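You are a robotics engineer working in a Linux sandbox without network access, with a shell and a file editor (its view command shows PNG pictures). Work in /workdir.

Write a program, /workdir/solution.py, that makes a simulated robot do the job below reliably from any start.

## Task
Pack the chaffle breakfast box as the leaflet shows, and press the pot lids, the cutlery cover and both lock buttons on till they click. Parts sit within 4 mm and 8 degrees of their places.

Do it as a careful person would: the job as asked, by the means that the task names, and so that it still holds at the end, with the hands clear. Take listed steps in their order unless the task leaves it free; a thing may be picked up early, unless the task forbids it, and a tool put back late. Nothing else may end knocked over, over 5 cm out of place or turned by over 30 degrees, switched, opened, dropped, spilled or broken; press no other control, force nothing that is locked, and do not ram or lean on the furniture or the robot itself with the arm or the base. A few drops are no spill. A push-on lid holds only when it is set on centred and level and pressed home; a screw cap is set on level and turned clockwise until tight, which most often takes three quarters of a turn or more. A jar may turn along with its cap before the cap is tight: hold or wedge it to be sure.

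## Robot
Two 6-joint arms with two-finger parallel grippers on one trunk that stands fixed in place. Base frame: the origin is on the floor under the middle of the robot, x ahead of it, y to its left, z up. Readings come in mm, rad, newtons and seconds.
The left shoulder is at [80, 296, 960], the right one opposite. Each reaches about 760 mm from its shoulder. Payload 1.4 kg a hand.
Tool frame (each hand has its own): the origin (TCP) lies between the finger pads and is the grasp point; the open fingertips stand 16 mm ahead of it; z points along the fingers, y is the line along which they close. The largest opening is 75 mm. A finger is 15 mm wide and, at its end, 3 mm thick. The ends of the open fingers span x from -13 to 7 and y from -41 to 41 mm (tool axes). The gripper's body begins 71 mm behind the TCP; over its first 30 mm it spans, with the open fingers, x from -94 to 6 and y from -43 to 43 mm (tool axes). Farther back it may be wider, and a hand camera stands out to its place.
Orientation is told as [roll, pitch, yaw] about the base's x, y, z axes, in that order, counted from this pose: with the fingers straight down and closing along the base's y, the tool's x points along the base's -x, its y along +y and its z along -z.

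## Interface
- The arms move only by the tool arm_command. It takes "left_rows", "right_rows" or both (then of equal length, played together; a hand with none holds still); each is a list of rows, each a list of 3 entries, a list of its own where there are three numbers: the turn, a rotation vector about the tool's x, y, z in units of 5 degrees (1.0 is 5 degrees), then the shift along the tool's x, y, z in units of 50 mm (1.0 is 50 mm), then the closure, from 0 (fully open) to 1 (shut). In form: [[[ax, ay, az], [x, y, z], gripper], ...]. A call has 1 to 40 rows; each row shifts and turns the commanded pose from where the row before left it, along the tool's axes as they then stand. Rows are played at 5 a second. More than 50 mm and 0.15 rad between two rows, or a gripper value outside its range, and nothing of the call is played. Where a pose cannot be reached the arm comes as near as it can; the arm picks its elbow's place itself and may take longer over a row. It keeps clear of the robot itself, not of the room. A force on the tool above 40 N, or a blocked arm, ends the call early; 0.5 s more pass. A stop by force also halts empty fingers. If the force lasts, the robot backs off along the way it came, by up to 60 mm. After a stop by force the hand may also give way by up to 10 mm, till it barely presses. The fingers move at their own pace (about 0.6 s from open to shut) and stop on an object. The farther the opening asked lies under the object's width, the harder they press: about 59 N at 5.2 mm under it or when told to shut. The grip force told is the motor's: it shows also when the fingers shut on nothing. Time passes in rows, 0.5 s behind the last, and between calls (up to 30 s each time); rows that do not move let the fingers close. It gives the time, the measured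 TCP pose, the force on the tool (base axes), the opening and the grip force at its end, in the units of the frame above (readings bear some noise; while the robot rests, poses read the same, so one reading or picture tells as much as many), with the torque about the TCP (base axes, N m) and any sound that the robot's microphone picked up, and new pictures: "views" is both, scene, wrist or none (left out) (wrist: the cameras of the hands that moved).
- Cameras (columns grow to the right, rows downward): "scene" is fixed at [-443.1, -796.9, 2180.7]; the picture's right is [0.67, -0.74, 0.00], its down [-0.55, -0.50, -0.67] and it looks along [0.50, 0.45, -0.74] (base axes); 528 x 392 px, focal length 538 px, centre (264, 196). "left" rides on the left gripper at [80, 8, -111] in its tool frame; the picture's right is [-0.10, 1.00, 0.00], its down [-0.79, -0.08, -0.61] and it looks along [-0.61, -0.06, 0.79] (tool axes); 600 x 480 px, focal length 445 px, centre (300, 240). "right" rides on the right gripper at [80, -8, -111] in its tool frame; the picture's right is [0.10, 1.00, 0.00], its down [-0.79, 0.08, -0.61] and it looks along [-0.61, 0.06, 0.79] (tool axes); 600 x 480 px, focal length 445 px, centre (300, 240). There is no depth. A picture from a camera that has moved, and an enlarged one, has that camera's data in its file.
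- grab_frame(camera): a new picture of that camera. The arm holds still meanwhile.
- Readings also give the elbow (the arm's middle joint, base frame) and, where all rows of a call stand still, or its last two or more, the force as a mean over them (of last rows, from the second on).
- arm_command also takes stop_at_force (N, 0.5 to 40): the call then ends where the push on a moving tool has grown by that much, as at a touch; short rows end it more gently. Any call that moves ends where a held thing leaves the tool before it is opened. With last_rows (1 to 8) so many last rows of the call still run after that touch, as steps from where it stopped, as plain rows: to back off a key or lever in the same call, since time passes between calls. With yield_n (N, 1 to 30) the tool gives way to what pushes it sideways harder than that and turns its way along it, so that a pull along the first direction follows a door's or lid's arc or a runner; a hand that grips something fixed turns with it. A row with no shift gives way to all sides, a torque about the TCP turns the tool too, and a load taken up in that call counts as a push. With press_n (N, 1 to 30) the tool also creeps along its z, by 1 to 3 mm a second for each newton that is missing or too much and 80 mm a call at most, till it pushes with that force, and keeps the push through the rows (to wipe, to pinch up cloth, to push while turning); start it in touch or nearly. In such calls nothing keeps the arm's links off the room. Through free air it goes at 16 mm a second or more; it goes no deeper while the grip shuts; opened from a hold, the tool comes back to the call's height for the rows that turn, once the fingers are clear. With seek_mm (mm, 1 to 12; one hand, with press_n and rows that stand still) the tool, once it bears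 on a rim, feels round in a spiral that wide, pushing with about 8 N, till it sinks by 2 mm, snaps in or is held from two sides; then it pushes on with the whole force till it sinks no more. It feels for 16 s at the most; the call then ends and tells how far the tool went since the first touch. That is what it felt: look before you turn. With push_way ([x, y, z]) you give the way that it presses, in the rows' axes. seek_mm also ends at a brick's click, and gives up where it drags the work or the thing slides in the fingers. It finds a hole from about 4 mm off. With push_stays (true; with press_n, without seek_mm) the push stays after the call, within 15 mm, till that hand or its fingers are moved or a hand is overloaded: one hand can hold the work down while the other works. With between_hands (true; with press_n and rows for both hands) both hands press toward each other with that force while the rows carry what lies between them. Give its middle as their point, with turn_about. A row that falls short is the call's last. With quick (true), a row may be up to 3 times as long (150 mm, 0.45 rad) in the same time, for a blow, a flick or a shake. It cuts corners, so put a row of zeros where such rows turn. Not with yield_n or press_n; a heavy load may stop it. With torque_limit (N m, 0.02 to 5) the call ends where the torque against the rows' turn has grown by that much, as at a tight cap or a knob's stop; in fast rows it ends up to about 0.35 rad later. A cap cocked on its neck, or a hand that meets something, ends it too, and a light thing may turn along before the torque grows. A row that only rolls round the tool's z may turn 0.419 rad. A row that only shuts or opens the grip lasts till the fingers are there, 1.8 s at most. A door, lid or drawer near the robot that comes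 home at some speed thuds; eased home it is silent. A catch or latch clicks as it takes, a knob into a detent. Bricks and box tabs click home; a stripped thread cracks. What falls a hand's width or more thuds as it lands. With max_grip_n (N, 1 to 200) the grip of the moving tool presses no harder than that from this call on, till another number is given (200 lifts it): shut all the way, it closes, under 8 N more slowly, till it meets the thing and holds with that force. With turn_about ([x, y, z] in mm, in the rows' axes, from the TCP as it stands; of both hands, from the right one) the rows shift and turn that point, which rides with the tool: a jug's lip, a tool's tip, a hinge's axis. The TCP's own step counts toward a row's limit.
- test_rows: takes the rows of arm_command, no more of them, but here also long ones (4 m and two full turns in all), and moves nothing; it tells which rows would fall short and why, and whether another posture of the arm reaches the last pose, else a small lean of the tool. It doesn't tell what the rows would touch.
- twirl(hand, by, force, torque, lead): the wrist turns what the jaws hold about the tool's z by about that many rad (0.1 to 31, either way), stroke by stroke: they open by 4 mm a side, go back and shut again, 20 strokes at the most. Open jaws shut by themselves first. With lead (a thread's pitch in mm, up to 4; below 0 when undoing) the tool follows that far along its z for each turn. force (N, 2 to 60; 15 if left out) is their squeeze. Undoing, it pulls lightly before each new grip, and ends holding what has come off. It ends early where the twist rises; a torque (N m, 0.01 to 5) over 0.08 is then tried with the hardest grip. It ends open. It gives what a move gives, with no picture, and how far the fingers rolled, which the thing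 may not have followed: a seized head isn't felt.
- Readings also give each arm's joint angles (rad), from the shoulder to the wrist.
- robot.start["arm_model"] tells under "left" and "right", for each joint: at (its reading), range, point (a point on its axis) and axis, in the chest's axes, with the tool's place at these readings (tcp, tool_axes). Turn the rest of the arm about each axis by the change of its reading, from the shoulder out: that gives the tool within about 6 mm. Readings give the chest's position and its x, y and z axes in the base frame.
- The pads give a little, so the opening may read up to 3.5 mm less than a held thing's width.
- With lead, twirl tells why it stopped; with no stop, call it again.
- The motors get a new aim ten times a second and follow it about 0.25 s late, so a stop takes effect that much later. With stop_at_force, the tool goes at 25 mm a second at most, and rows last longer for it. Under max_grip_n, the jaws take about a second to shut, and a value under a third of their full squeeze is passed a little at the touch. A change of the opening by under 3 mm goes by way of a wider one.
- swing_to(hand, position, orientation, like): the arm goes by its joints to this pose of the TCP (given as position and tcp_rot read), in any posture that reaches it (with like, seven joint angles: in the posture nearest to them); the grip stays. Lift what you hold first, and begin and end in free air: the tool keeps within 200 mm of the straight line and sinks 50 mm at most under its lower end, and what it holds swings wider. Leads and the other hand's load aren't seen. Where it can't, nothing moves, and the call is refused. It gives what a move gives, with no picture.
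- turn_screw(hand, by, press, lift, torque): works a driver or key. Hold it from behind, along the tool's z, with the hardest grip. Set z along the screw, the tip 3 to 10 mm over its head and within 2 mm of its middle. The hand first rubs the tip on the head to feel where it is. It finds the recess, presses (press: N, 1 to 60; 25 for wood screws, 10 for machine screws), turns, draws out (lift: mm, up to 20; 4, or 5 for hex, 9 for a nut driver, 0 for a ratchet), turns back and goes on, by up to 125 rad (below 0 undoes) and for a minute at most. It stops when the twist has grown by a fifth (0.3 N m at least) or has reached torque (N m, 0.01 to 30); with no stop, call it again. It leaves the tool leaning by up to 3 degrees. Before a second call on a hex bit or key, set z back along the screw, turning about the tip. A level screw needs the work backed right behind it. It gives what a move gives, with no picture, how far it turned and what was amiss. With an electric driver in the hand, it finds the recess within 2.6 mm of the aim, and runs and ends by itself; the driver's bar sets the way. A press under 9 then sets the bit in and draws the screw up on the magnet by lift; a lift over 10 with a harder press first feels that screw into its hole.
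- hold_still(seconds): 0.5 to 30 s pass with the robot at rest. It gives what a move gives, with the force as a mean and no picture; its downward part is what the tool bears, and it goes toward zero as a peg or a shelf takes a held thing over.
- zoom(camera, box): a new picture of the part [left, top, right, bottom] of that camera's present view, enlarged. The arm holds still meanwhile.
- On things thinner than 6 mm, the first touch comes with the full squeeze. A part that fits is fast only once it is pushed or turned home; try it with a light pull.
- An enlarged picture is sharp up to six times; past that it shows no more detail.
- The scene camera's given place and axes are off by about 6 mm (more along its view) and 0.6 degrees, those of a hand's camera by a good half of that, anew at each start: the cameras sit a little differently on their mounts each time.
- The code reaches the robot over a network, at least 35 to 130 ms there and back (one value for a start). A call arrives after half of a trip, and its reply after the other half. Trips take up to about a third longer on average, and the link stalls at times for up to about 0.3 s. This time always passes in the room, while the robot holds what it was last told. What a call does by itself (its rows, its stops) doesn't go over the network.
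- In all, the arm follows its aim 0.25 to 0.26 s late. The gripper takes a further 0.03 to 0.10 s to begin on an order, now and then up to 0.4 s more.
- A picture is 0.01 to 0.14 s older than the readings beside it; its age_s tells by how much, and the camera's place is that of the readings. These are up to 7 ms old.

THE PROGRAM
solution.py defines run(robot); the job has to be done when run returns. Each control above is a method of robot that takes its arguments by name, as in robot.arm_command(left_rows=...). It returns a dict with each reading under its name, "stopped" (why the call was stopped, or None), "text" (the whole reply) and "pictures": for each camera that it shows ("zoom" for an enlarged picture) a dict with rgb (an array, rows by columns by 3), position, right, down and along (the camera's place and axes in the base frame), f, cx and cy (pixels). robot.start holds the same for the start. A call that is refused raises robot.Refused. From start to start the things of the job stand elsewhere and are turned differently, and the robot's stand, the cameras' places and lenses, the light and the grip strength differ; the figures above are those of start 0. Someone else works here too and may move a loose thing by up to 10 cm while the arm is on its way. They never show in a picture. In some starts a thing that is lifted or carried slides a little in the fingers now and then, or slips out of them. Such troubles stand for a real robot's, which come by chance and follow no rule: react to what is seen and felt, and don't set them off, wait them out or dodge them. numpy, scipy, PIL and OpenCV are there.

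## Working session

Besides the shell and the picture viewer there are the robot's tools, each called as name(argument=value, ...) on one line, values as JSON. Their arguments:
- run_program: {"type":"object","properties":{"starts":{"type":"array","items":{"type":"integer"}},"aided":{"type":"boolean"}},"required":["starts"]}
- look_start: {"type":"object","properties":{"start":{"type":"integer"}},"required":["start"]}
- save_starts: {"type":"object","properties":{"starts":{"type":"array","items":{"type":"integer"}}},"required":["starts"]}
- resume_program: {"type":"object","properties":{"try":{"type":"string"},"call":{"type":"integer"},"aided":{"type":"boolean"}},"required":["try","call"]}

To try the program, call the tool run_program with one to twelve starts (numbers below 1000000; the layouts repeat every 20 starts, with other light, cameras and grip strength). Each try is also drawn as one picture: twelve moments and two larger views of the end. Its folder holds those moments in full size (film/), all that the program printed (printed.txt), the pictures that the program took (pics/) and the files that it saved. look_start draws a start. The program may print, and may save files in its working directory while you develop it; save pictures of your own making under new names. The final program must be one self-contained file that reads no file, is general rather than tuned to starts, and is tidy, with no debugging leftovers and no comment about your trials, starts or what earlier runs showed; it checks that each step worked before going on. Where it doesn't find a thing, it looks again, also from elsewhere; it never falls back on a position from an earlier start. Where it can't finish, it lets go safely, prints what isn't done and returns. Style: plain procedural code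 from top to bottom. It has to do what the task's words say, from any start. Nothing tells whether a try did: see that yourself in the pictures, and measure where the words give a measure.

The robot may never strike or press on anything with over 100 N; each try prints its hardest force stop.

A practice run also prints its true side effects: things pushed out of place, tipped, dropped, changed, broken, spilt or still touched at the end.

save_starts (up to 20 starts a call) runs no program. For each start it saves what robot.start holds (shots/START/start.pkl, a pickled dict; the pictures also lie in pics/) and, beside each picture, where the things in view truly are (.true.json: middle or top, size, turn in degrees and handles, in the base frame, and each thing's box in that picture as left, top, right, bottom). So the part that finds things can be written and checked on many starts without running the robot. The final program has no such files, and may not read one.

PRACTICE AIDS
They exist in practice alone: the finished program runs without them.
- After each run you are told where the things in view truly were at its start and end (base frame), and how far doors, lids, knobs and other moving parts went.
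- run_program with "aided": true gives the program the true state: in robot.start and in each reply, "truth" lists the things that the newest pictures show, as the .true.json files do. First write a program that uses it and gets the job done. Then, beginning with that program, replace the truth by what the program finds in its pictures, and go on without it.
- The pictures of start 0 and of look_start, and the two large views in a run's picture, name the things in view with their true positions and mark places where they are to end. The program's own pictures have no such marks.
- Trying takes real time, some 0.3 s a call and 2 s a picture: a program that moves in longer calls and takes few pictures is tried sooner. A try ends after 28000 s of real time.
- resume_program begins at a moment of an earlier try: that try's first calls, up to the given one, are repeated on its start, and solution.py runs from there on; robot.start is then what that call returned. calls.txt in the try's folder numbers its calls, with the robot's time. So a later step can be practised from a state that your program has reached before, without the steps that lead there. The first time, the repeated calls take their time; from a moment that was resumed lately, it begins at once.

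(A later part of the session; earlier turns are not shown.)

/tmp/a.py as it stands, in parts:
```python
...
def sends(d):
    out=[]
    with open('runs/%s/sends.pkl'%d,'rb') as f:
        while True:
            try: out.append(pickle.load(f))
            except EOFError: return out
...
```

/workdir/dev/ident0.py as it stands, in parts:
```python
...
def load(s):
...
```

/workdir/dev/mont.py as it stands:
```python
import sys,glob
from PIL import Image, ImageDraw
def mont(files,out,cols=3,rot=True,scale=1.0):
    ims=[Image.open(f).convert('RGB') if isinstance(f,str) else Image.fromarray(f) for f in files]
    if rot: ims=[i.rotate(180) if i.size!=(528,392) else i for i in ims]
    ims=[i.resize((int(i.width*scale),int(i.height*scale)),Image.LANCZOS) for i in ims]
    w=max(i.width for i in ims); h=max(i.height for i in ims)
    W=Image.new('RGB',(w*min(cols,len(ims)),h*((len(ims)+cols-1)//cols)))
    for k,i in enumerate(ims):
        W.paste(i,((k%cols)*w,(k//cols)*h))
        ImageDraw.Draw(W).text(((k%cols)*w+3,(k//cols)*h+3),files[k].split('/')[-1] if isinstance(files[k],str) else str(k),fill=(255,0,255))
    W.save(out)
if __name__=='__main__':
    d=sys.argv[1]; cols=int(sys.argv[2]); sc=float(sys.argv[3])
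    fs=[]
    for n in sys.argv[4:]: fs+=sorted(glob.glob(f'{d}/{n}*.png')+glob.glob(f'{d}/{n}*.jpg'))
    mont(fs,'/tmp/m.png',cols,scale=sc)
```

```bash
cd /workdir; for f in runs/03[359]_*/log.txt; do awk -v f=$f '/set_down .* (fork|spoon) .*80[4-8]\.\]/{k=$6" "$0; on=1; sub(/.*drop/,"drop",k); n=$6} on&&/grab -> opening/{} /grab -> opening/{g=$NF} on&&/lower ->/{l=$0; sub(/.*left/,"left",l)} on&&/let_go ->/{o=$NF} on&&/seat_error/{s=$0; sub(/.*-> /,"",s); print substr(f,6,12),k,"held",g,"open",o,l,"|",s; on=0}' $f; done | sed 's/F \[[^]]*\]//' | sort -k1,1 | cut -c1-150; cat > /tmp/t4.py <<'E'
import sys; sys.path.insert(0,'/workdir/dev')
from u import *
S=[]
with open('/workdir/runs/039_start177/sends.pkl','rb') as f:
    while True:
        try: S.append(pickle.load(f))
        except EOFError: break
k=[i for i,s in enumerate(S) if s[8]=='lid'][0]
for s in S[k-1:k+6]: print(s[0],s[6],s[7],s[8:],'\n  q0',s[1].round(2),'aim',s[3].round(2),'q',s[4].round(2),s[5].round())
E
python3 /tmp/t4.py
```

```text
033_start40/ drop 7.04 lean0 roll0 held 9.90 open 10.60 left 6.49  xy [0.1 0.5] | spoon [-1.   0.6  0.5] 0.38
033_start40/ drop 7.91 lean4 roll0 held 9.90 open 12.90 left 8.03  xy [-0.7 -0.5] | fork [-0.6 -0.4  0.6] 0.43
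033_start42/ drop 7.10 lean6 roll0 held 9.80 open 13.50 left 8.70  xy [0.  0.3] | fork [ 0.2 -0.1  0.6] 0.23
033_start42/ drop 8.29 lean31 roll0 held 9.70 open 13.50 left 10.36  xy [ 0.3 -0.3] | spoon [0.5 1.  0.9] 0.31
033_start44/ drop 6.00 lean11 roll0 held 9.90 open 13.30 left 6.89  xy [0.1 0.4] | fork [0.2 0.2 0.6] 0.22
033_start44/ drop 6.72 lean2 roll0 held 9.60 open 13.20 left 7.01  xy [ 0.7 -0.2] | spoon [-0.5  0.3  0.7] 0.24
033_start51/ drop 6.35 lean1 roll0 held 10.00 open 13.70 left 6.24  xy [-0.3  0.3] | spoon [-0.5 -1.2  0.3] 0.13
033_start51/ drop 8.29 lean2 roll0 held 9.80 open 13.60 left 10.42  xy [1.  0.9] | fork [0.3 1.4 0.7] 0.05
033_start63/ drop 6.00 lean6 roll0 held 9.90 open 13.20 left 6.96  xy [-0.3  0. ] | fork [0.3 0.1 0.7] 0.41
033_start63/ drop 6.78 lean7 roll0 held 9.90 open 13.20 left 6.76  xy [-0.3  0.7] | spoon [-0.9  1.5  0.6] 0.21
033_start65/ drop 6.77 lean0 roll0 held 9.60 open 12.90 left 6.59  xy [-1.2  0. ] | fork [-0.8 -0.4  0.2] 0.22
033_start65/ drop 6.96 lean1 roll0 held 9.80 open 13.90 left 8.86  xy [0.8 0.9] | spoon [-0.1  2.2  0.6] 1.00
033_start92/ drop 6.00 lean36 roll0 held 9.70 open 10.20 left 6.17  xy [1.1 0.4] | spoon [-2.2 -1.   0.6] 1.93
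033_start92/ drop 6.00 lean49 roll0 held 9.50 open 10.10 left 6.10  xy [0.4 0.6] | fork [-0.7  0.2  0.3] 0.07
035_start112 drop 6.00 lean39 roll0 held 9.70 open 10.30 left 5.82  xy [0.6 0.8] | spoon [0.  0.7 0.5] 1.09
035_start112 drop 8.87 lean50 roll0 held 9.60 open 13.30 left 9.41  xy [ 1.1 -0. ] | fork [0.9 0.5 0.2] 0.52
035_start54/ drop 6.00 lean0 roll0 held 9.70 open 12.80 left 6.81  xy [-0.   0.5] | spoon [-0.6  0.4  0.7] 0.16
035_start54/ drop 6.00 lean4 roll0 held 9.80 open 13.00 left 5.86  xy [ 0.4 -0.4] | fork [-1.1  0.6  0.7] 0.42
035_start58/ drop 6.00 lean16 roll0 held 9.60 open 13.30 left 6.97  xy [-0.1 -0.3] | fork [1.1 0.1 0.5] 0.50
035_start58/ drop 6.04 lean8 roll0 held 10.20 open 13.70 left 7.59  xy [-0.2 -0.3] | spoon [0.1 0.5 1. ] 0.07
035_start62/ drop 6.00 lean7 roll0 held 9.60 open 13.50 left 6.46  xy [0.5 0.4] | fork [0.1 0.2 0.7] 0.14
035_start62/ drop 6.38 lean5 roll0 held 9.50 open 13.50 left 6.47  xy [ 0.5 -0.1] | spoon [-0.2  0.3  0.8] 0.48
035_start64/ drop 7.39 lean2 roll0 held 9.60 open 13.80 left 9.34  xy [1.5 0.8] | spoon [-0.2  1.1  0.7] 0.19
035_start64/ drop 8.13 lean8 roll0 held 9.70 open 13.30 left 6.44  xy [-1.4 -1.3] | fork [-0.5 -0.3  0.6] 0.16
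035_start67/ drop 6.23 lean12 roll0 held 9.90 open 10.40 left 4.83  xy [-0.3 -1. ] | fork [ 0.8 -0.5  1. ] 0.62
035_start67/ drop 6.87 lean0 roll0 held 9.90 open 10.60 left 5.99  xy [0.3 0.4] | spoon [ 3.1 -1.6  1.1] 2.75
035_start85/ drop 7.12 lean11 roll0 held 9.90 open 13.80 left 7.26  xy [0.5 1.1] | fork [0.8 0.3 0.4] 0.19
035_start85/ drop 7.23 lean1 roll0 held 10.10 open 10.20 left 5.49  xy [ 0.7 -1.9] | spoon [ 1.8 -2.3  0.7] 1.80
035_start99/ drop 7.04 lean2 roll0 held 10.00 open 13.50 left 7.43  xy [-0.7  0.2] | fork [-0.   0.1  0.5] 0.14
035_start99/ drop 7.67 lean2 roll0 held 9.70 open 13.30 left 7.34  xy [0.7 0.8] | spoon [0.3 1.  0.7] 0.25
039_start151 drop 6.18 lean3 roll0 held 9.90 open 13.20 left 7.08  xy [0.5 0.9] | fork [0.3 0.3 0.7] 0.14
039_start151 drop 8.17 lean1 roll0 held 10.00 open 14.00 left 7.86  xy [ 0.4 -0.2] | spoon [-0.   0.1  0.9] 0.19
039_start153 drop 10.60 lean0 roll0 held 9.90 open 13.90 left 9.24  xy [ 0.2 -0.8] | fork [-0.2 -0.3  0.3] 0.37
039_start153 drop 8.06 lean4 roll0 held 10.20 open 13.90 left 9.69  xy [1.3 0.9] | spoon [0.5 1.5 0.5] 1.24
039_start160 drop 6.14 lean1 roll0 held 9.80 open 12.80 left 6.69  xy [0.2 0.2] | fork [-0.5 -0.7  0.6] 0.08
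039_start160 drop 6.65 lean3 roll0 held 10.20 open 13.10 left 5.82  xy [-0.1  0.3] | spoon [-0.   0.8  0.8] 0.19
039_start162 drop 8.22 lean4 roll0 held 9.90 open 13.00 left 8.42  xy [-1.2 -0. ] | fork [-0.1  0.1  0.6] 0.35
039_start162 drop 8.65 lean22 roll0 held 9.80 open 14.50 left 8.49  xy [ 0.5 -0. ] | spoon [ 0.5 -1.7  0.3] 0.32
039_start163 drop 10.90 lean1 roll0 held 9.80 open 14.00 left 11.50  xy [-0.  -0.1] | spoon [-0.1  0.7  0.7] 0.85
039_start163 drop 7.06 lean1 roll0 held 9.80 open 13.00 left 7.39  xy [ 0.1 -0.1] | fork [ 0.2 -0.7  0.4] 0.13
039_start167 drop 6.42 lean5 roll0 held 10.00 open 13.90 left 7.30  xy [ 0.3 -0.7] | fork [-0.1 -0.4  0.6] 0.11
039_start167 drop 6.64 lean2 roll0 held 10.00 open 10.50 left 4.54  xy [0.  0.2] | spoon [0.2 0.4 0.7] 0.35
039_start168 drop 6.54 lean16 roll0 held 9.70 open 13.90 left 7.20  xy [-0.6 -0.2] | spoon [0.4 0.  0.5] 0.60
039_start168 drop 7.39 lean18 roll0 held 9.90 open 10.50 left 6.64  xy [0.4 0.6] | fork [ 1.9 -0.4  0.4] 2.22
039_start177 drop 6.00 lean2 roll0 held 9.70 open 10.30 left 5.52  xy [0.4 0.3] | fork [-2.3  1.3  4.3] 7.76
039_start177 drop 8.97 lean9 roll0 held 9.90 open 13.20 left 8.68  xy [ 0.4 -0.3] | spoon [0.8 1.5 0.9] 0.15
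right grip grab (None,) 
  q0 [-0.39  1.13  0.95  1.05  1.62  1.2 ] aim [-0.39  1.14  0.94  1.06  1.61  1.2 ] q [-0.39  1.14  0.93  1.06  1.62  1.2 ] [-2. -1.  0.]
right slide g ('lid',) 
  q0 [-0.39  1.14  0.93  1.06  1.62  1.2 ] aim [-0.39  1.08  0.84  1.21  1.62  1.2 ] q [-0.39  1.09  0.86  1.2   1.62  1.2 ] [-5.  2. -2.]
left travel travel (None,) 
  q0 [0.72 0.88 0.73 1.24 1.44 0.26] aim [-0.54  0.07  1.85  1.08  1.59 -0.06] q [-0.54  0.08  1.85  1.08  1.59 -0.06] [ 0. -2. -0.]
right travel set_down ('lid',) 
  q0 [-0.39  1.09  0.86  1.19  1.62  1.2 ] aim [ 0.59  0.84  1.14  1.14  1.55 -0.95] q [ 0.59  0.85  1.15  1.13  1.55 -0.95] [-0. -0. -1.]
left travel look_from (None,) 
  q0 [-0.54  0.08  1.85  1.08  1.59 -0.06] aim [ 0.67 -0.36  2.58 -0.    1.29  0.22] q [ 0.66 -0.36  2.57  0.01  1.29  0.22] [ 1. -0.  0.]
right slide g ('lid',) 
  q0 [ 0.59  0.85  1.15  1.13  1.55 -0.95] aim [ 0.59  0.83  1.08  1.2   1.55 -0.95] q [ 0.59  0.84  1.11  1.18  1.55 -0.95] [-0. -0. -2.]
right travel stand_aside ('lid',) 
  q0 [ 0.59  0.84  1.11  1.18  1.55 -0.95] aim [-0.28  0.18  1.8   1.13  1.57 -0.05] q [-0.28  0.19  1.81  1.11  1.57 -0.05] [-4.  0. -2.]
```

```bash
cd /workdir; wc -l src/*; grep -n "def follow" -A25 src/i_observing.py; grep -n "DROPS" src/*.py
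```

```text
   157 src/a_geometry.py
   127 src/b_models.py
   268 src/c_arm.py
   235 src/d_space.py
   351 src/e_vision.py
   141 src/f_looking.py
   242 src/g_finding.py
   343 src/h_grips.py
   319 src/i_observing.py
   575 src/j_handling.py
   420 src/k_job.py
  3178 total
5:def follow(part, pose):
6-    """Gives a part a new pose; what sits on it goes along."""
7-    for rider in PARTS:
8-        if rider.get('on') is part:
9-            follow(rider, pose @ inverse(part['pose']) @ rider['pose'])
10-    part['pose'] = pose
11-
12-
13-def update_held():
14-    for hand, arm in ARMS.items():
15-        if arm['part']:
16-            arm['part']['pose'] = tool_pose(hand) @ arm['part']['grasp']
17-
18-
19-def around(part, without=()):
20-    """The solids of the other parts that may hide it."""
21-    return solids_of(near(centre_of(part), [p for p in PARTS if p['pose'] is not None and not any(p is w for w in (part, *without))], 200))
22-
23-
24-def resting(part, mm=2., degrees=2., loose=0.4):
25-    """The prior for a part that stands on something; loose is how far its height and lean may differ."""
26-    if part.get('on') and part['on']['kind'] == 'stand':
27-        return prior_at(part['pose'], np.zeros(3), part['pose'], mm, 0.8, loose, 6, loose / 2, 0.8)
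28-    return prior_at(part['pose'], KINDS[part['kind']]['middle'], np.eye(4), mm, mm, loose, loose / 2, loose / 2, degrees)
29-
30-
src/h_grips.py:41:DROPS = {'sausage': (0, 8), 'ice pack': (0, 26), 'fork': (6, 11), 'spoon': (6, 11), 'chaffle': (0, 8)}
src/h_grips.py:187:        return np.interp(ways[:, 2], (0.23, 1), DROPS.get(name, (0, 0)))
src/h_grips.py:197:                count=40 if KINDS[name]['spin'] is not None else 12 if name in DROPS else 4)
```

```bash
cd /workdir; cat src/i_observing.py
```

```text
# ---------------------------------------------------------------- close looks

def follow(part, pose):
    """Gives a part a new pose; what sits on it goes along."""
    for rider in PARTS:
        if rider.get('on') is part:
            follow(rider, pose @ inverse(part['pose']) @ rider['pose'])
    part['pose'] = pose


def update_held():
    for hand, arm in ARMS.items():
        if arm['part']:
            arm['part']['pose'] = tool_pose(hand) @ arm['part']['grasp']


def around(part, without=()):
    """The solids of the other parts that may hide it."""
    return solids_of(near(centre_of(part), [p for p in PARTS if p['pose'] is not None and not any(p is w for w in (part, *without))], 200))


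def resting(part, mm=2., degrees=2., loose=0.4):
    """The prior for a part that stands on something; loose is how far its height and lean may differ."""
    if part.get('on') and part['on']['kind'] == 'stand':
        return prior_at(part['pose'], np.zeros(3), part['pose'], mm, 0.8, loose, 6, loose / 2, 0.8)
    return prior_at(part['pose'], KINDS[part['kind']]['middle'], np.eye(4), mm, mm, loose, loose / 2, loose / 2, degrees)


def gripped(part, mm=1.5, degrees=1.5):
    """The prior for a part between the fingers."""
    return prior_at(part['pose'], inverse(part['grasp'])[:3, 3], tool_pose(part['hand']), mm, 0.8, mm, 1.2, degrees, 1.2)


def bearers(base):
    """A part and what it sits on, with their priors, from the bottom up; one that has been packed starts from its seat."""
    if base is None:
        return []
    if base.get('done'):
        follow(base, base['on']['pose'] @ base['seat'])
    spreads = {'box': (1.5, 0.6, 0.2), 'stand': (1.5, 2, 0.1), 'lid': (0.7, 0.4, 0.3)}.get(base['kind'], (1.5, 2))
    return bearers(base.get('on')) + [(base, resting(base, *spreads))]


def seen_as(part):
    """The shape by which a part is best seen, and the solids that may hide it. The stand's dividers and the box's lid count with it."""
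    these = [rider for rider in riders(part) if part['kind'] == 'stand' or rider['kind'] == 'lid' and rider.get('done')]
    return with_riders(part, these), around(part, these + [top for rider in these for top in riders(rider)])


def fit_part(part, views, prior, reaches=(10, 7, 5, 3, 2, 2), start=None):
    shape, others = seen_as(part)
    return track(shape, part['pose'] if start is None else start, views, prior, reaches, others, part['pose'])


def fit_widely(part, views, prior, pose):
    """Fits a part that is expected at a pose, from several starts if the first fit is poor."""
    shape, others = seen_as(part)
    enough, gain = (0.68, 0.12) if part['kind'] == 'box' else (0.82, 0.08)
    best = first = track(shape, pose, views, prior, (10, 7, 5, 3, 2, 2), others)
    for move in np.kron(np.eye(6)[[3, 1, 0, 5][('divider' not in part['kind']):]], [[1], [-1]]) * [3 + 0.06 * shape['size'][0], 4, 0, 0.17, 0, 0.06]:
        if best[2] > enough or first[3] <= 25:
            break
        fit = track(shape, pose @ screw(move), views, prior, (13, 9, 6, 4, 2, 2), others, pose)
        if fit[2] > max(best[2], first[2] + gain, 0.5) and fit[3] > 0.6 * first[3]:
            best = fit
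    return best


def observe(views, things):
    """Corrects the poses of parts by what the hands see from where they stand.

    Each part comes with its prior, which holds it to the one before it if it sits on that.
    Returns for each hand what leads from its computed pose to its true one, and for each part
    the share of its outline that was found (not a number where too little of it is in sight to tell).
    """
    update_held()
    n, hands, supports, move = 6 * len(things), list(SIDE), [], np.eye(4)
    H = block_diag(np.zeros((n, n)), *[np.linalg.inv(spread_at(tool_pose(h), 0.8, 0.2)) for h in hands])
    g, floor = np.zeros(n + 12), np.linalg.inv(weights(0.15, 0.15, 0.15, 0.1, 0.1, 0.1))
    for k, (part, prior) in enumerate(things):
        local, own, borne = adjoint(inverse(part['pose'])), np.eye(6, n + 12, 6 * k), k > 0 and part.get('on') is things[k - 1][0]
        J = own - local @ adjoint(part['on']['pose']) @ np.eye(6, n + 12, 6 * k - 6) if borne else own
        H, move = H + J.T @ prior @ J, move if borne else np.eye(4)
        pose, _, support, count, evidence = fit_widely(part, views, prior, move @ part['pose'])
        supports.append(support if count > 25 else np.nan)
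        if support > 0.35:
            move, offset = pose @ inverse(part['pose']), unscrew(inverse(part['pose']) @ pose)
            for view, information, pull in evidence:
                J = own + sum(sign * local @ np.eye(6, n + 12, n + 6 * hands.index(h)) for h, sign in ((part['hand'], 1), (view['hand'], -1)) if h)
                term = np.linalg.solve(np.eye(6) + information @ floor, np.c_[information, pull + information @ offset])
                H, g = H + J.T @ term[:, :6] @ J, g + J.T @ term[:, 6]
    steps = np.linalg.solve(H, g).reshape(-1, 6)
    for (part, _), pose in zip(things, [part['pose'] @ screw(step) for (part, _), step in zip(things, steps)]):
        follow(part, pose)
        if part['hand']:
            part['grasp'] = inverse(tool_pose(part['hand'])) @ pose
    tools = {h: tool_pose(h) for h in hands}
    return {h: tools[h] @ screw(adjoint(inverse(tools[h])) @ step) @ inverse(tools[h]) for h, step in zip(hands, steps[-2:])}, supports


def riders(part):
    return [other for other in PARTS if other.get('on') is part and other['pose'] is not None]


def with_riders(part, these=None):
    """The shape of a part together with all that sits on it, or with these of its riders."""
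    shape = dict(KINDS[part['kind']])
    for rider in riders(part) if these is None else these:
        M, more = inverse(part['pose']) @ rider['pose'], with_riders(rider)
        shape.update(outlines=shape['outlines'] + [(apply(M, corners), colour) for corners, colour in more['outlines']],
                     solids=shape['solids'] + moved(M, more['solids']), colour=shape['colour'] + '+' + more['colour'],
                     **{key: np.vstack([shape[key], apply(M, more[key])]) for key in ('hull', 'cloud')})
    return shape


def lowest(part):
    return lowest(part['on']) if part.get('on') else part


def find_again(part, views, reach=20):
    """Finds a part that has been pushed by about so far, with what sits on it; tells whether it did."""
    shape, middle = with_riders(part), centre_of(part)
    others = solids_of([p for p in near(middle, standing([part]), 200) if lowest(p) is not part and lowest(part) is not p])
    x, y, yaw = (RANDOM.normal(size=(50 * reach, 3)) * [reach, reach, 0.35] * RANDOM.choice([0.3, 1], (50 * reach, 3))).T
    poses = shift(middle[0] + x, middle[1] + y, middle[2]) @ about(2, yaw) @ shift(*-middle) @ part['pose']
    spread = adjoint(inverse(part['pose']) @ shift(*middle))[:, [0, 1, 5]] * [5, 5, 0.07]
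    hunted = hunt(shape, poses, views, [hunting_maps(view, shape, others) for view in views], spread, rounds=4)[0]
    fits = []
    for pose in [*hunted[:12:4], *poses[np.argsort(np.hypot(x, y) + 60 * abs(yaw))[:600:50]]]:
        prior = prior_at(pose, shape['middle'], np.eye(4), 12, 12, 0.2, 0.05, 0.05, 12)
        fits.append(track(shape, pose, views, prior, (18, 12, 8, 5, 3, 2, 2), others))
        if fits[-1][2] > 0.7 and fits[-1][3] > 40:
            break
    pose, _, support, count, _ = max(fits, key=lambda fit: fit[2] * min(fit[3], 40))
    found = support > (0.42 if part['kind'] == 'stand' else 0.55) and count > 25
    if found:
        follow(part, pose)
    return found


def find_in_hand(part, views, enough=0.7):
    """Whether a part is seen between the fingers; finds it there if it has slid or turned."""
    update_held()
    shape, tool = KINDS[part['kind']], tool_pose(part['hand'])
    loose = prior_at(part['pose'], inverse(part['grasp'])[:3, 3], tool, 12, 1.2, 12, 2, 20, 2)
    unmoved, best = fit_part(part, views, gripped(part)), fit_part(part, views, loose, (16, 12, 8, 5, 3, 2, 2))
    if max(unmoved[2], best[2]) < enough:
        moves = RANDOM.normal(size=(1200, 6)) * [9, 0.5, 9, 0.02, 0.3, 0.02] * RANDOM.choice([0.4, 1, 2], (1200, 1))
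        starts, spread = tool @ screw(moves) @ part['grasp'], adjoint(inverse(part['grasp'])) * [4, 0.5, 4, 0.02, 0.1, 0.02]
        hunted = hunt(shape, starts, views, [hunting_maps(view, shape) for view in views], spread)[0]
        for start in [*hunted[:9:3], *starts[abs(moves[:, 4]) < 0.25][:10 * len(views)]]:
            best = max(best, fit_part(part, views, loose, (16, 12, 8, 5, 3, 2, 2), start), key=lambda fit: fit[2] * min(fit[3], 40))
            if best[2] > enough + 0.05:
                break
    if best[2] > max(unmoved[2] + (0.04 if len(views) > 1 else 0.2), 0.48):
        part['grasp'] = inverse(tool) @ best[0]
    return max(unmoved[2], best[2]) > 0.48


def watch(hand, points, busy, hiding):
    """A picture of points from beside the other arm, which takes the given joint angles meanwhile; none if it cannot be had."""
    maps, other, middle = relief(), OTHER[hand], points.mean(0)
    q = np.vstack([true_joints(hand), camera_choices(hand, middle, (200, 450), maps)])
    for angles in busy:
        q = q[arm_gap(hand, q, angles) > 38]
    if not len(q):
        return []
    seen, rays = in_sight(hand, q, points)
    across = norm(np.cross(unit(rays.mean(1)), unit(middle - (tool_pose(other) @ mount(other))[:3, 3])))
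    sideways = abs(unit(rays.mean(1)) @ tool_pose(other)[:3, 1])
    marks = 0.7 * across + 0.5 * sideways - norm(rays.mean(1)) / 400 - 0.15 * effort(hand, q) + 0.2 * (effort(hand, q) == 0)
    some = np.argsort(-marks - 3 * seen.mean(1) + RANDOM.normal(size=len(q)) * 0.3 * (effort(hand, q) > 0))[:60]
    solids = hiding + arm_solids(links(other, true_joints(other)), ARMS[other]['opening'])
    shown = [(seen[k] & ~hidden(points, points[0] - rays[k, 0], solids)).mean() for k in some]
    q = q[some[np.argsort(-marks[some] - 3 * np.array(shown))]]
    if effort(hand, q[0]) == 0:
        return [take(hand)]
    try:
        return [look_from(hand, q, maps)]
    except Setback:
        return []


def table_corners():
    return [f(np.argwhere(WORLD['table']), 0) + ORIGIN for f in (np.min, np.max)]


def look_ahead(hand, part, tool, maps):
    """A picture of a part, not too flat, from a pose that differs no more than need be from that of a tool."""
    moves = RANDOM.normal(size=(900, 6)) * [40, 40, 25, 0.25, 0.25, 0.25] * np.linspace(0, 1.8, 900)[:, None]
    turns = screw(moves * [0, 0, 0, 1, 1, 1])
    q = solve_joints(hand, shift(*(tool[:3, 3] + moves[:, :3]).T) @ turns @ shift(*-tool[:3, 3]) @ tool)
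    good = np.flatnonzero(joint_room(hand, q) > 0.004)
    good = good[(headroom(hand, q[good], maps) > 3.9) & (body_gap(hand, q[good]) > 0)]
    if not len(good):
        return take(hand)
    points = apply(part['pose'], KINDS[part['kind']]['cloud']) + [0, 0, 1]
    seen, rays = in_sight(hand, q[good], points)
    marks = 1.5 * np.minimum(-unit(rays.mean(1))[:, 2], 0.45) - norm(moves[good] / [400, 400, 400, 2.5, 2.5, 2.5])
    some, others = np.argsort(-marks - np.minimum(seen.mean(1), 0.75))[:150:3], around(part)
    shown = np.array([(seen[k] & ~hidden(points, points[0] - rays[k, 0], others)).mean() for k in some])
    return look_from(hand, q[good[some[np.argsort(-marks[some] - np.minimum(shown, 0.75))]]], maps)


def over_box(point):
    return (abs(apply(inverse(WORLD['box']['pose']), [point])[0, :2]) < [111, 83]).all()


def fit_anyhow(shape, pose, views, others):
    """Fits a part that is free to lean; of the poses that leave it alike, the most upright is taken."""
    middle = apply(pose, [shape['middle']])[0]
    prior = prior_at(pose, shape['middle'], np.eye(4), 10, 10, 10, 12, 12, 12)
    poses = track(shape, pose, best_views(views, middle, 6), prior, (14, 10, 7, 5, 3, 2, 2), solids_of(near(middle, others)))[0] @ shape['alike']
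    return poses[poses[:, 2, 2].round(3).argmax()]


def find_anyhow(name, views, low, high):
    """Poses that a part may have if it leans or lies on other things."""
    shape, others = KINDS[name], standing()
    maps = [hunting_maps(view, shape, solids_of([p for p in others if KINDS[p['kind']]['colour'] == shape['colour']])) for view in views]
    points, shown, seen = RANDOM.uniform([*low, TABLE + 5], [*high, TABLE + 100], (80000, 3)), 0, 1
    for view, (colour, free) in zip(views, maps):
        u = pixels(view, apply(inverse(view['pose']), points)) + 1
        shown, seen = shown + lookup(free, u) * lookup(colour, u), seen + lookup(free, u)
    points = points[np.argsort(-shown / seen)[:int(shape['size'][0] * 3)]]
    points = points[RANDOM.integers(len(points), size=6000)] + RANDOM.normal(size=(6000, 3)) * 0.08 * shape['size'][0] * [1, 1, 0.3]
    leans = RANDOM.normal(size=(6000, 6)) * [0, 0, 0, 1, 1, 0] * RANDOM.choice([0.1, 0.6], (6000, 1))
    poses = screw(leans) @ about(2, RANDOM.uniform(0, 2 * np.pi, 6000)) @ shape['rests'][RANDOM.integers(len(shape['rests']), size=6000)]
    poses = shift(*(points - apply(poses, [shape['middle']])[:, 0]).T) @ poses
    spread = adjoint(shift(*shape['middle'])) * [6, 6, 6, 0.15, 0.15, 0.15]
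    return [fit_anyhow(shape, hunt(shape, some, views, maps, spread, 7, 8)[0][0], views, others) for some in np.split(poses, 6)]


def search(name, views, low, high, guesses):
    """The credit and the pose of a part that may be on a stretch of the table, in a seat of the box, or near one of some poses."""
    shape, box = KINDS[name], WORLD['box']
    pose, _, support, count, _ = fit_part(box, best_views(views, centre_of(box)), resting(box, 3, 2, 0.2))
    if support > 0.6 and count > 150:
        follow(box, pose)
    others, seats = standing(), [box['pose'] @ seat for what, on, seat in STEPS if what == name and on == 'box']
    poses = [fit_flat(shape, seat, best_views(views, seat[:3, 3]), near(seat[:3, 3], others))[0] for seat in seats]
    best = likeliest(shape, poses + [pose for pose in find(name, views, low, high) if not over_box(pose[:3, 3])], views, others)
    if best[0] < 0.8:
        poses = find_anyhow(name, views, low, high) + guesses + [fit_anyhow(shape, pose, views, others) for pose in guesses]
        loose = likeliest(shape, poses, views, others)
        best = loose if loose[0] > best[0] + 0.04 else best
    return best


def look_closer(name, pose, views, steep=0.5):
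    """Close pictures of a part, from ways that differ from those of the views so far; steep is the weight of looking down."""
    points, maps, more = apply(pose, KINDS[name]['cloud']) + [0, 0, 1], relief(extra=moved(pose, KINDS[name]['solids'])), []
    middle, others = points.mean(0), solids_of(near(pose[:3, 3], standing(), 200))
    hands = sorted([hand for hand in SIDE if not ARMS[hand]['part']], key=lambda hand: norm(middle - shoulder(hand)))
    for hand in hands[:1] * 2 + hands[-1:]:
        q = camera_choices(hand, middle, (210, 380), maps)
        if len(q):
            seen, rays = in_sight(hand, q, points)
            ways = [unit(middle - view['pose'][:3, 3]) for view in best_views(views + more, middle, 4)] + [np.array([0, 0, 1.])]
            marks = norm(unit(rays.mean(1))[:, None] - ways).min(1) - steep * unit(rays.mean(1))[:, 2] - norm(rays.mean(1)) / 500
            some = np.argsort(-marks - 3 * seen.mean(1))[:60]
            shown = np.array([(seen[k] & ~hidden(points, points[0] - rays[k, 0], others)).mean() for k in some])
            with contextlib.suppress(Setback):
                more.append(look_from(hand, q[some[np.argsort(-marks[some] - shown)]], maps))
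    return more


def surroundings(part):
    return [np.clip(centre_of(part)[:2] + way, *table_corners()) for way in (-140, 140)]


def check_around(part):
    """Looks whether the things around a part still stand where they did."""
    views = survey(*surroundings(part))
    for other in near(centre_of(part), standing(), 280):
        if not other.get('on') and other['kind'] not in ('rack', 'board'):
            support, count = fit_widely(other, best_views(views, centre_of(other)) or views, resting(other), other['pose'])[2:4]
            other['lost'] = support < 0.4 and count > 40


def refit_riders(part, views):
    """Fits what sits loosely on a part, each by itself, and notes which are not there any more."""
    for rider in [rider for rider in riders(part) if not rider.get('done')]:
        pose, _, support, count, _ = fit_widely(rider, views, resting(rider, 3, 3, 1), rider['pose'])
        rider['lost'] = support < 0.5 and count > 25
        if support > 0.5:
            follow(rider, pose)


def look_for_bearer(part):
    """Finds a part that bears others, and tells of those whether they are still on it."""
    for _ in range(3):
        views = best_views(survey(*surroundings(part), 3), centre_of(part), 4)
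        if views and (find_again(part, views, 15) or find_again(part, views, 70) or fit_part(part, views, resting(part))[2] > 0.55):
            return refit_riders(part, views)
    if part['kind'] != 'stand':
        raise Setback(f'the {part["kind"]} is not to be seen')


def look_for(part):
    """Finds a part that is not where it was: first nearby, then all over the table. What is doubtful is looked at closer."""
    name, stretches = part['kind'], [(*table_corners(), 2)] * 2
    if name in ('box', 'stand') or riders(part):
        return look_for_bearer(part)
    guesses = [] if part['pose'] is None else [part['pose']]
    for low, high, times in [(*surroundings(part), 3)] + stretches if guesses else stretches:
        part['pose'], views = None, survey(low, high, times)
        mark, pose = search(name, views, low - 40, high + 40, guesses)
        if 0.3 < mark < 0.75:
            views += look_closer(name, pose, views)
            mark, pose = search(name, views, pose[:2, 3] - 90, pose[:2, 3] + 90, guesses + [pose])
        if mark > 0.5:
            part.update(pose=pose, found=True)
            stands = [p for p in near(centre_of(part), standing(), 70) if p['kind'] == 'stand' and 'divider' in name and pose[2, 2] > 0.9]
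            part['on'] = WORLD['box'] if over_box(centre_of(part)) else stands[0] if stands else None
            return None
    raise Setback(f'the {name} is not to be seen')
```

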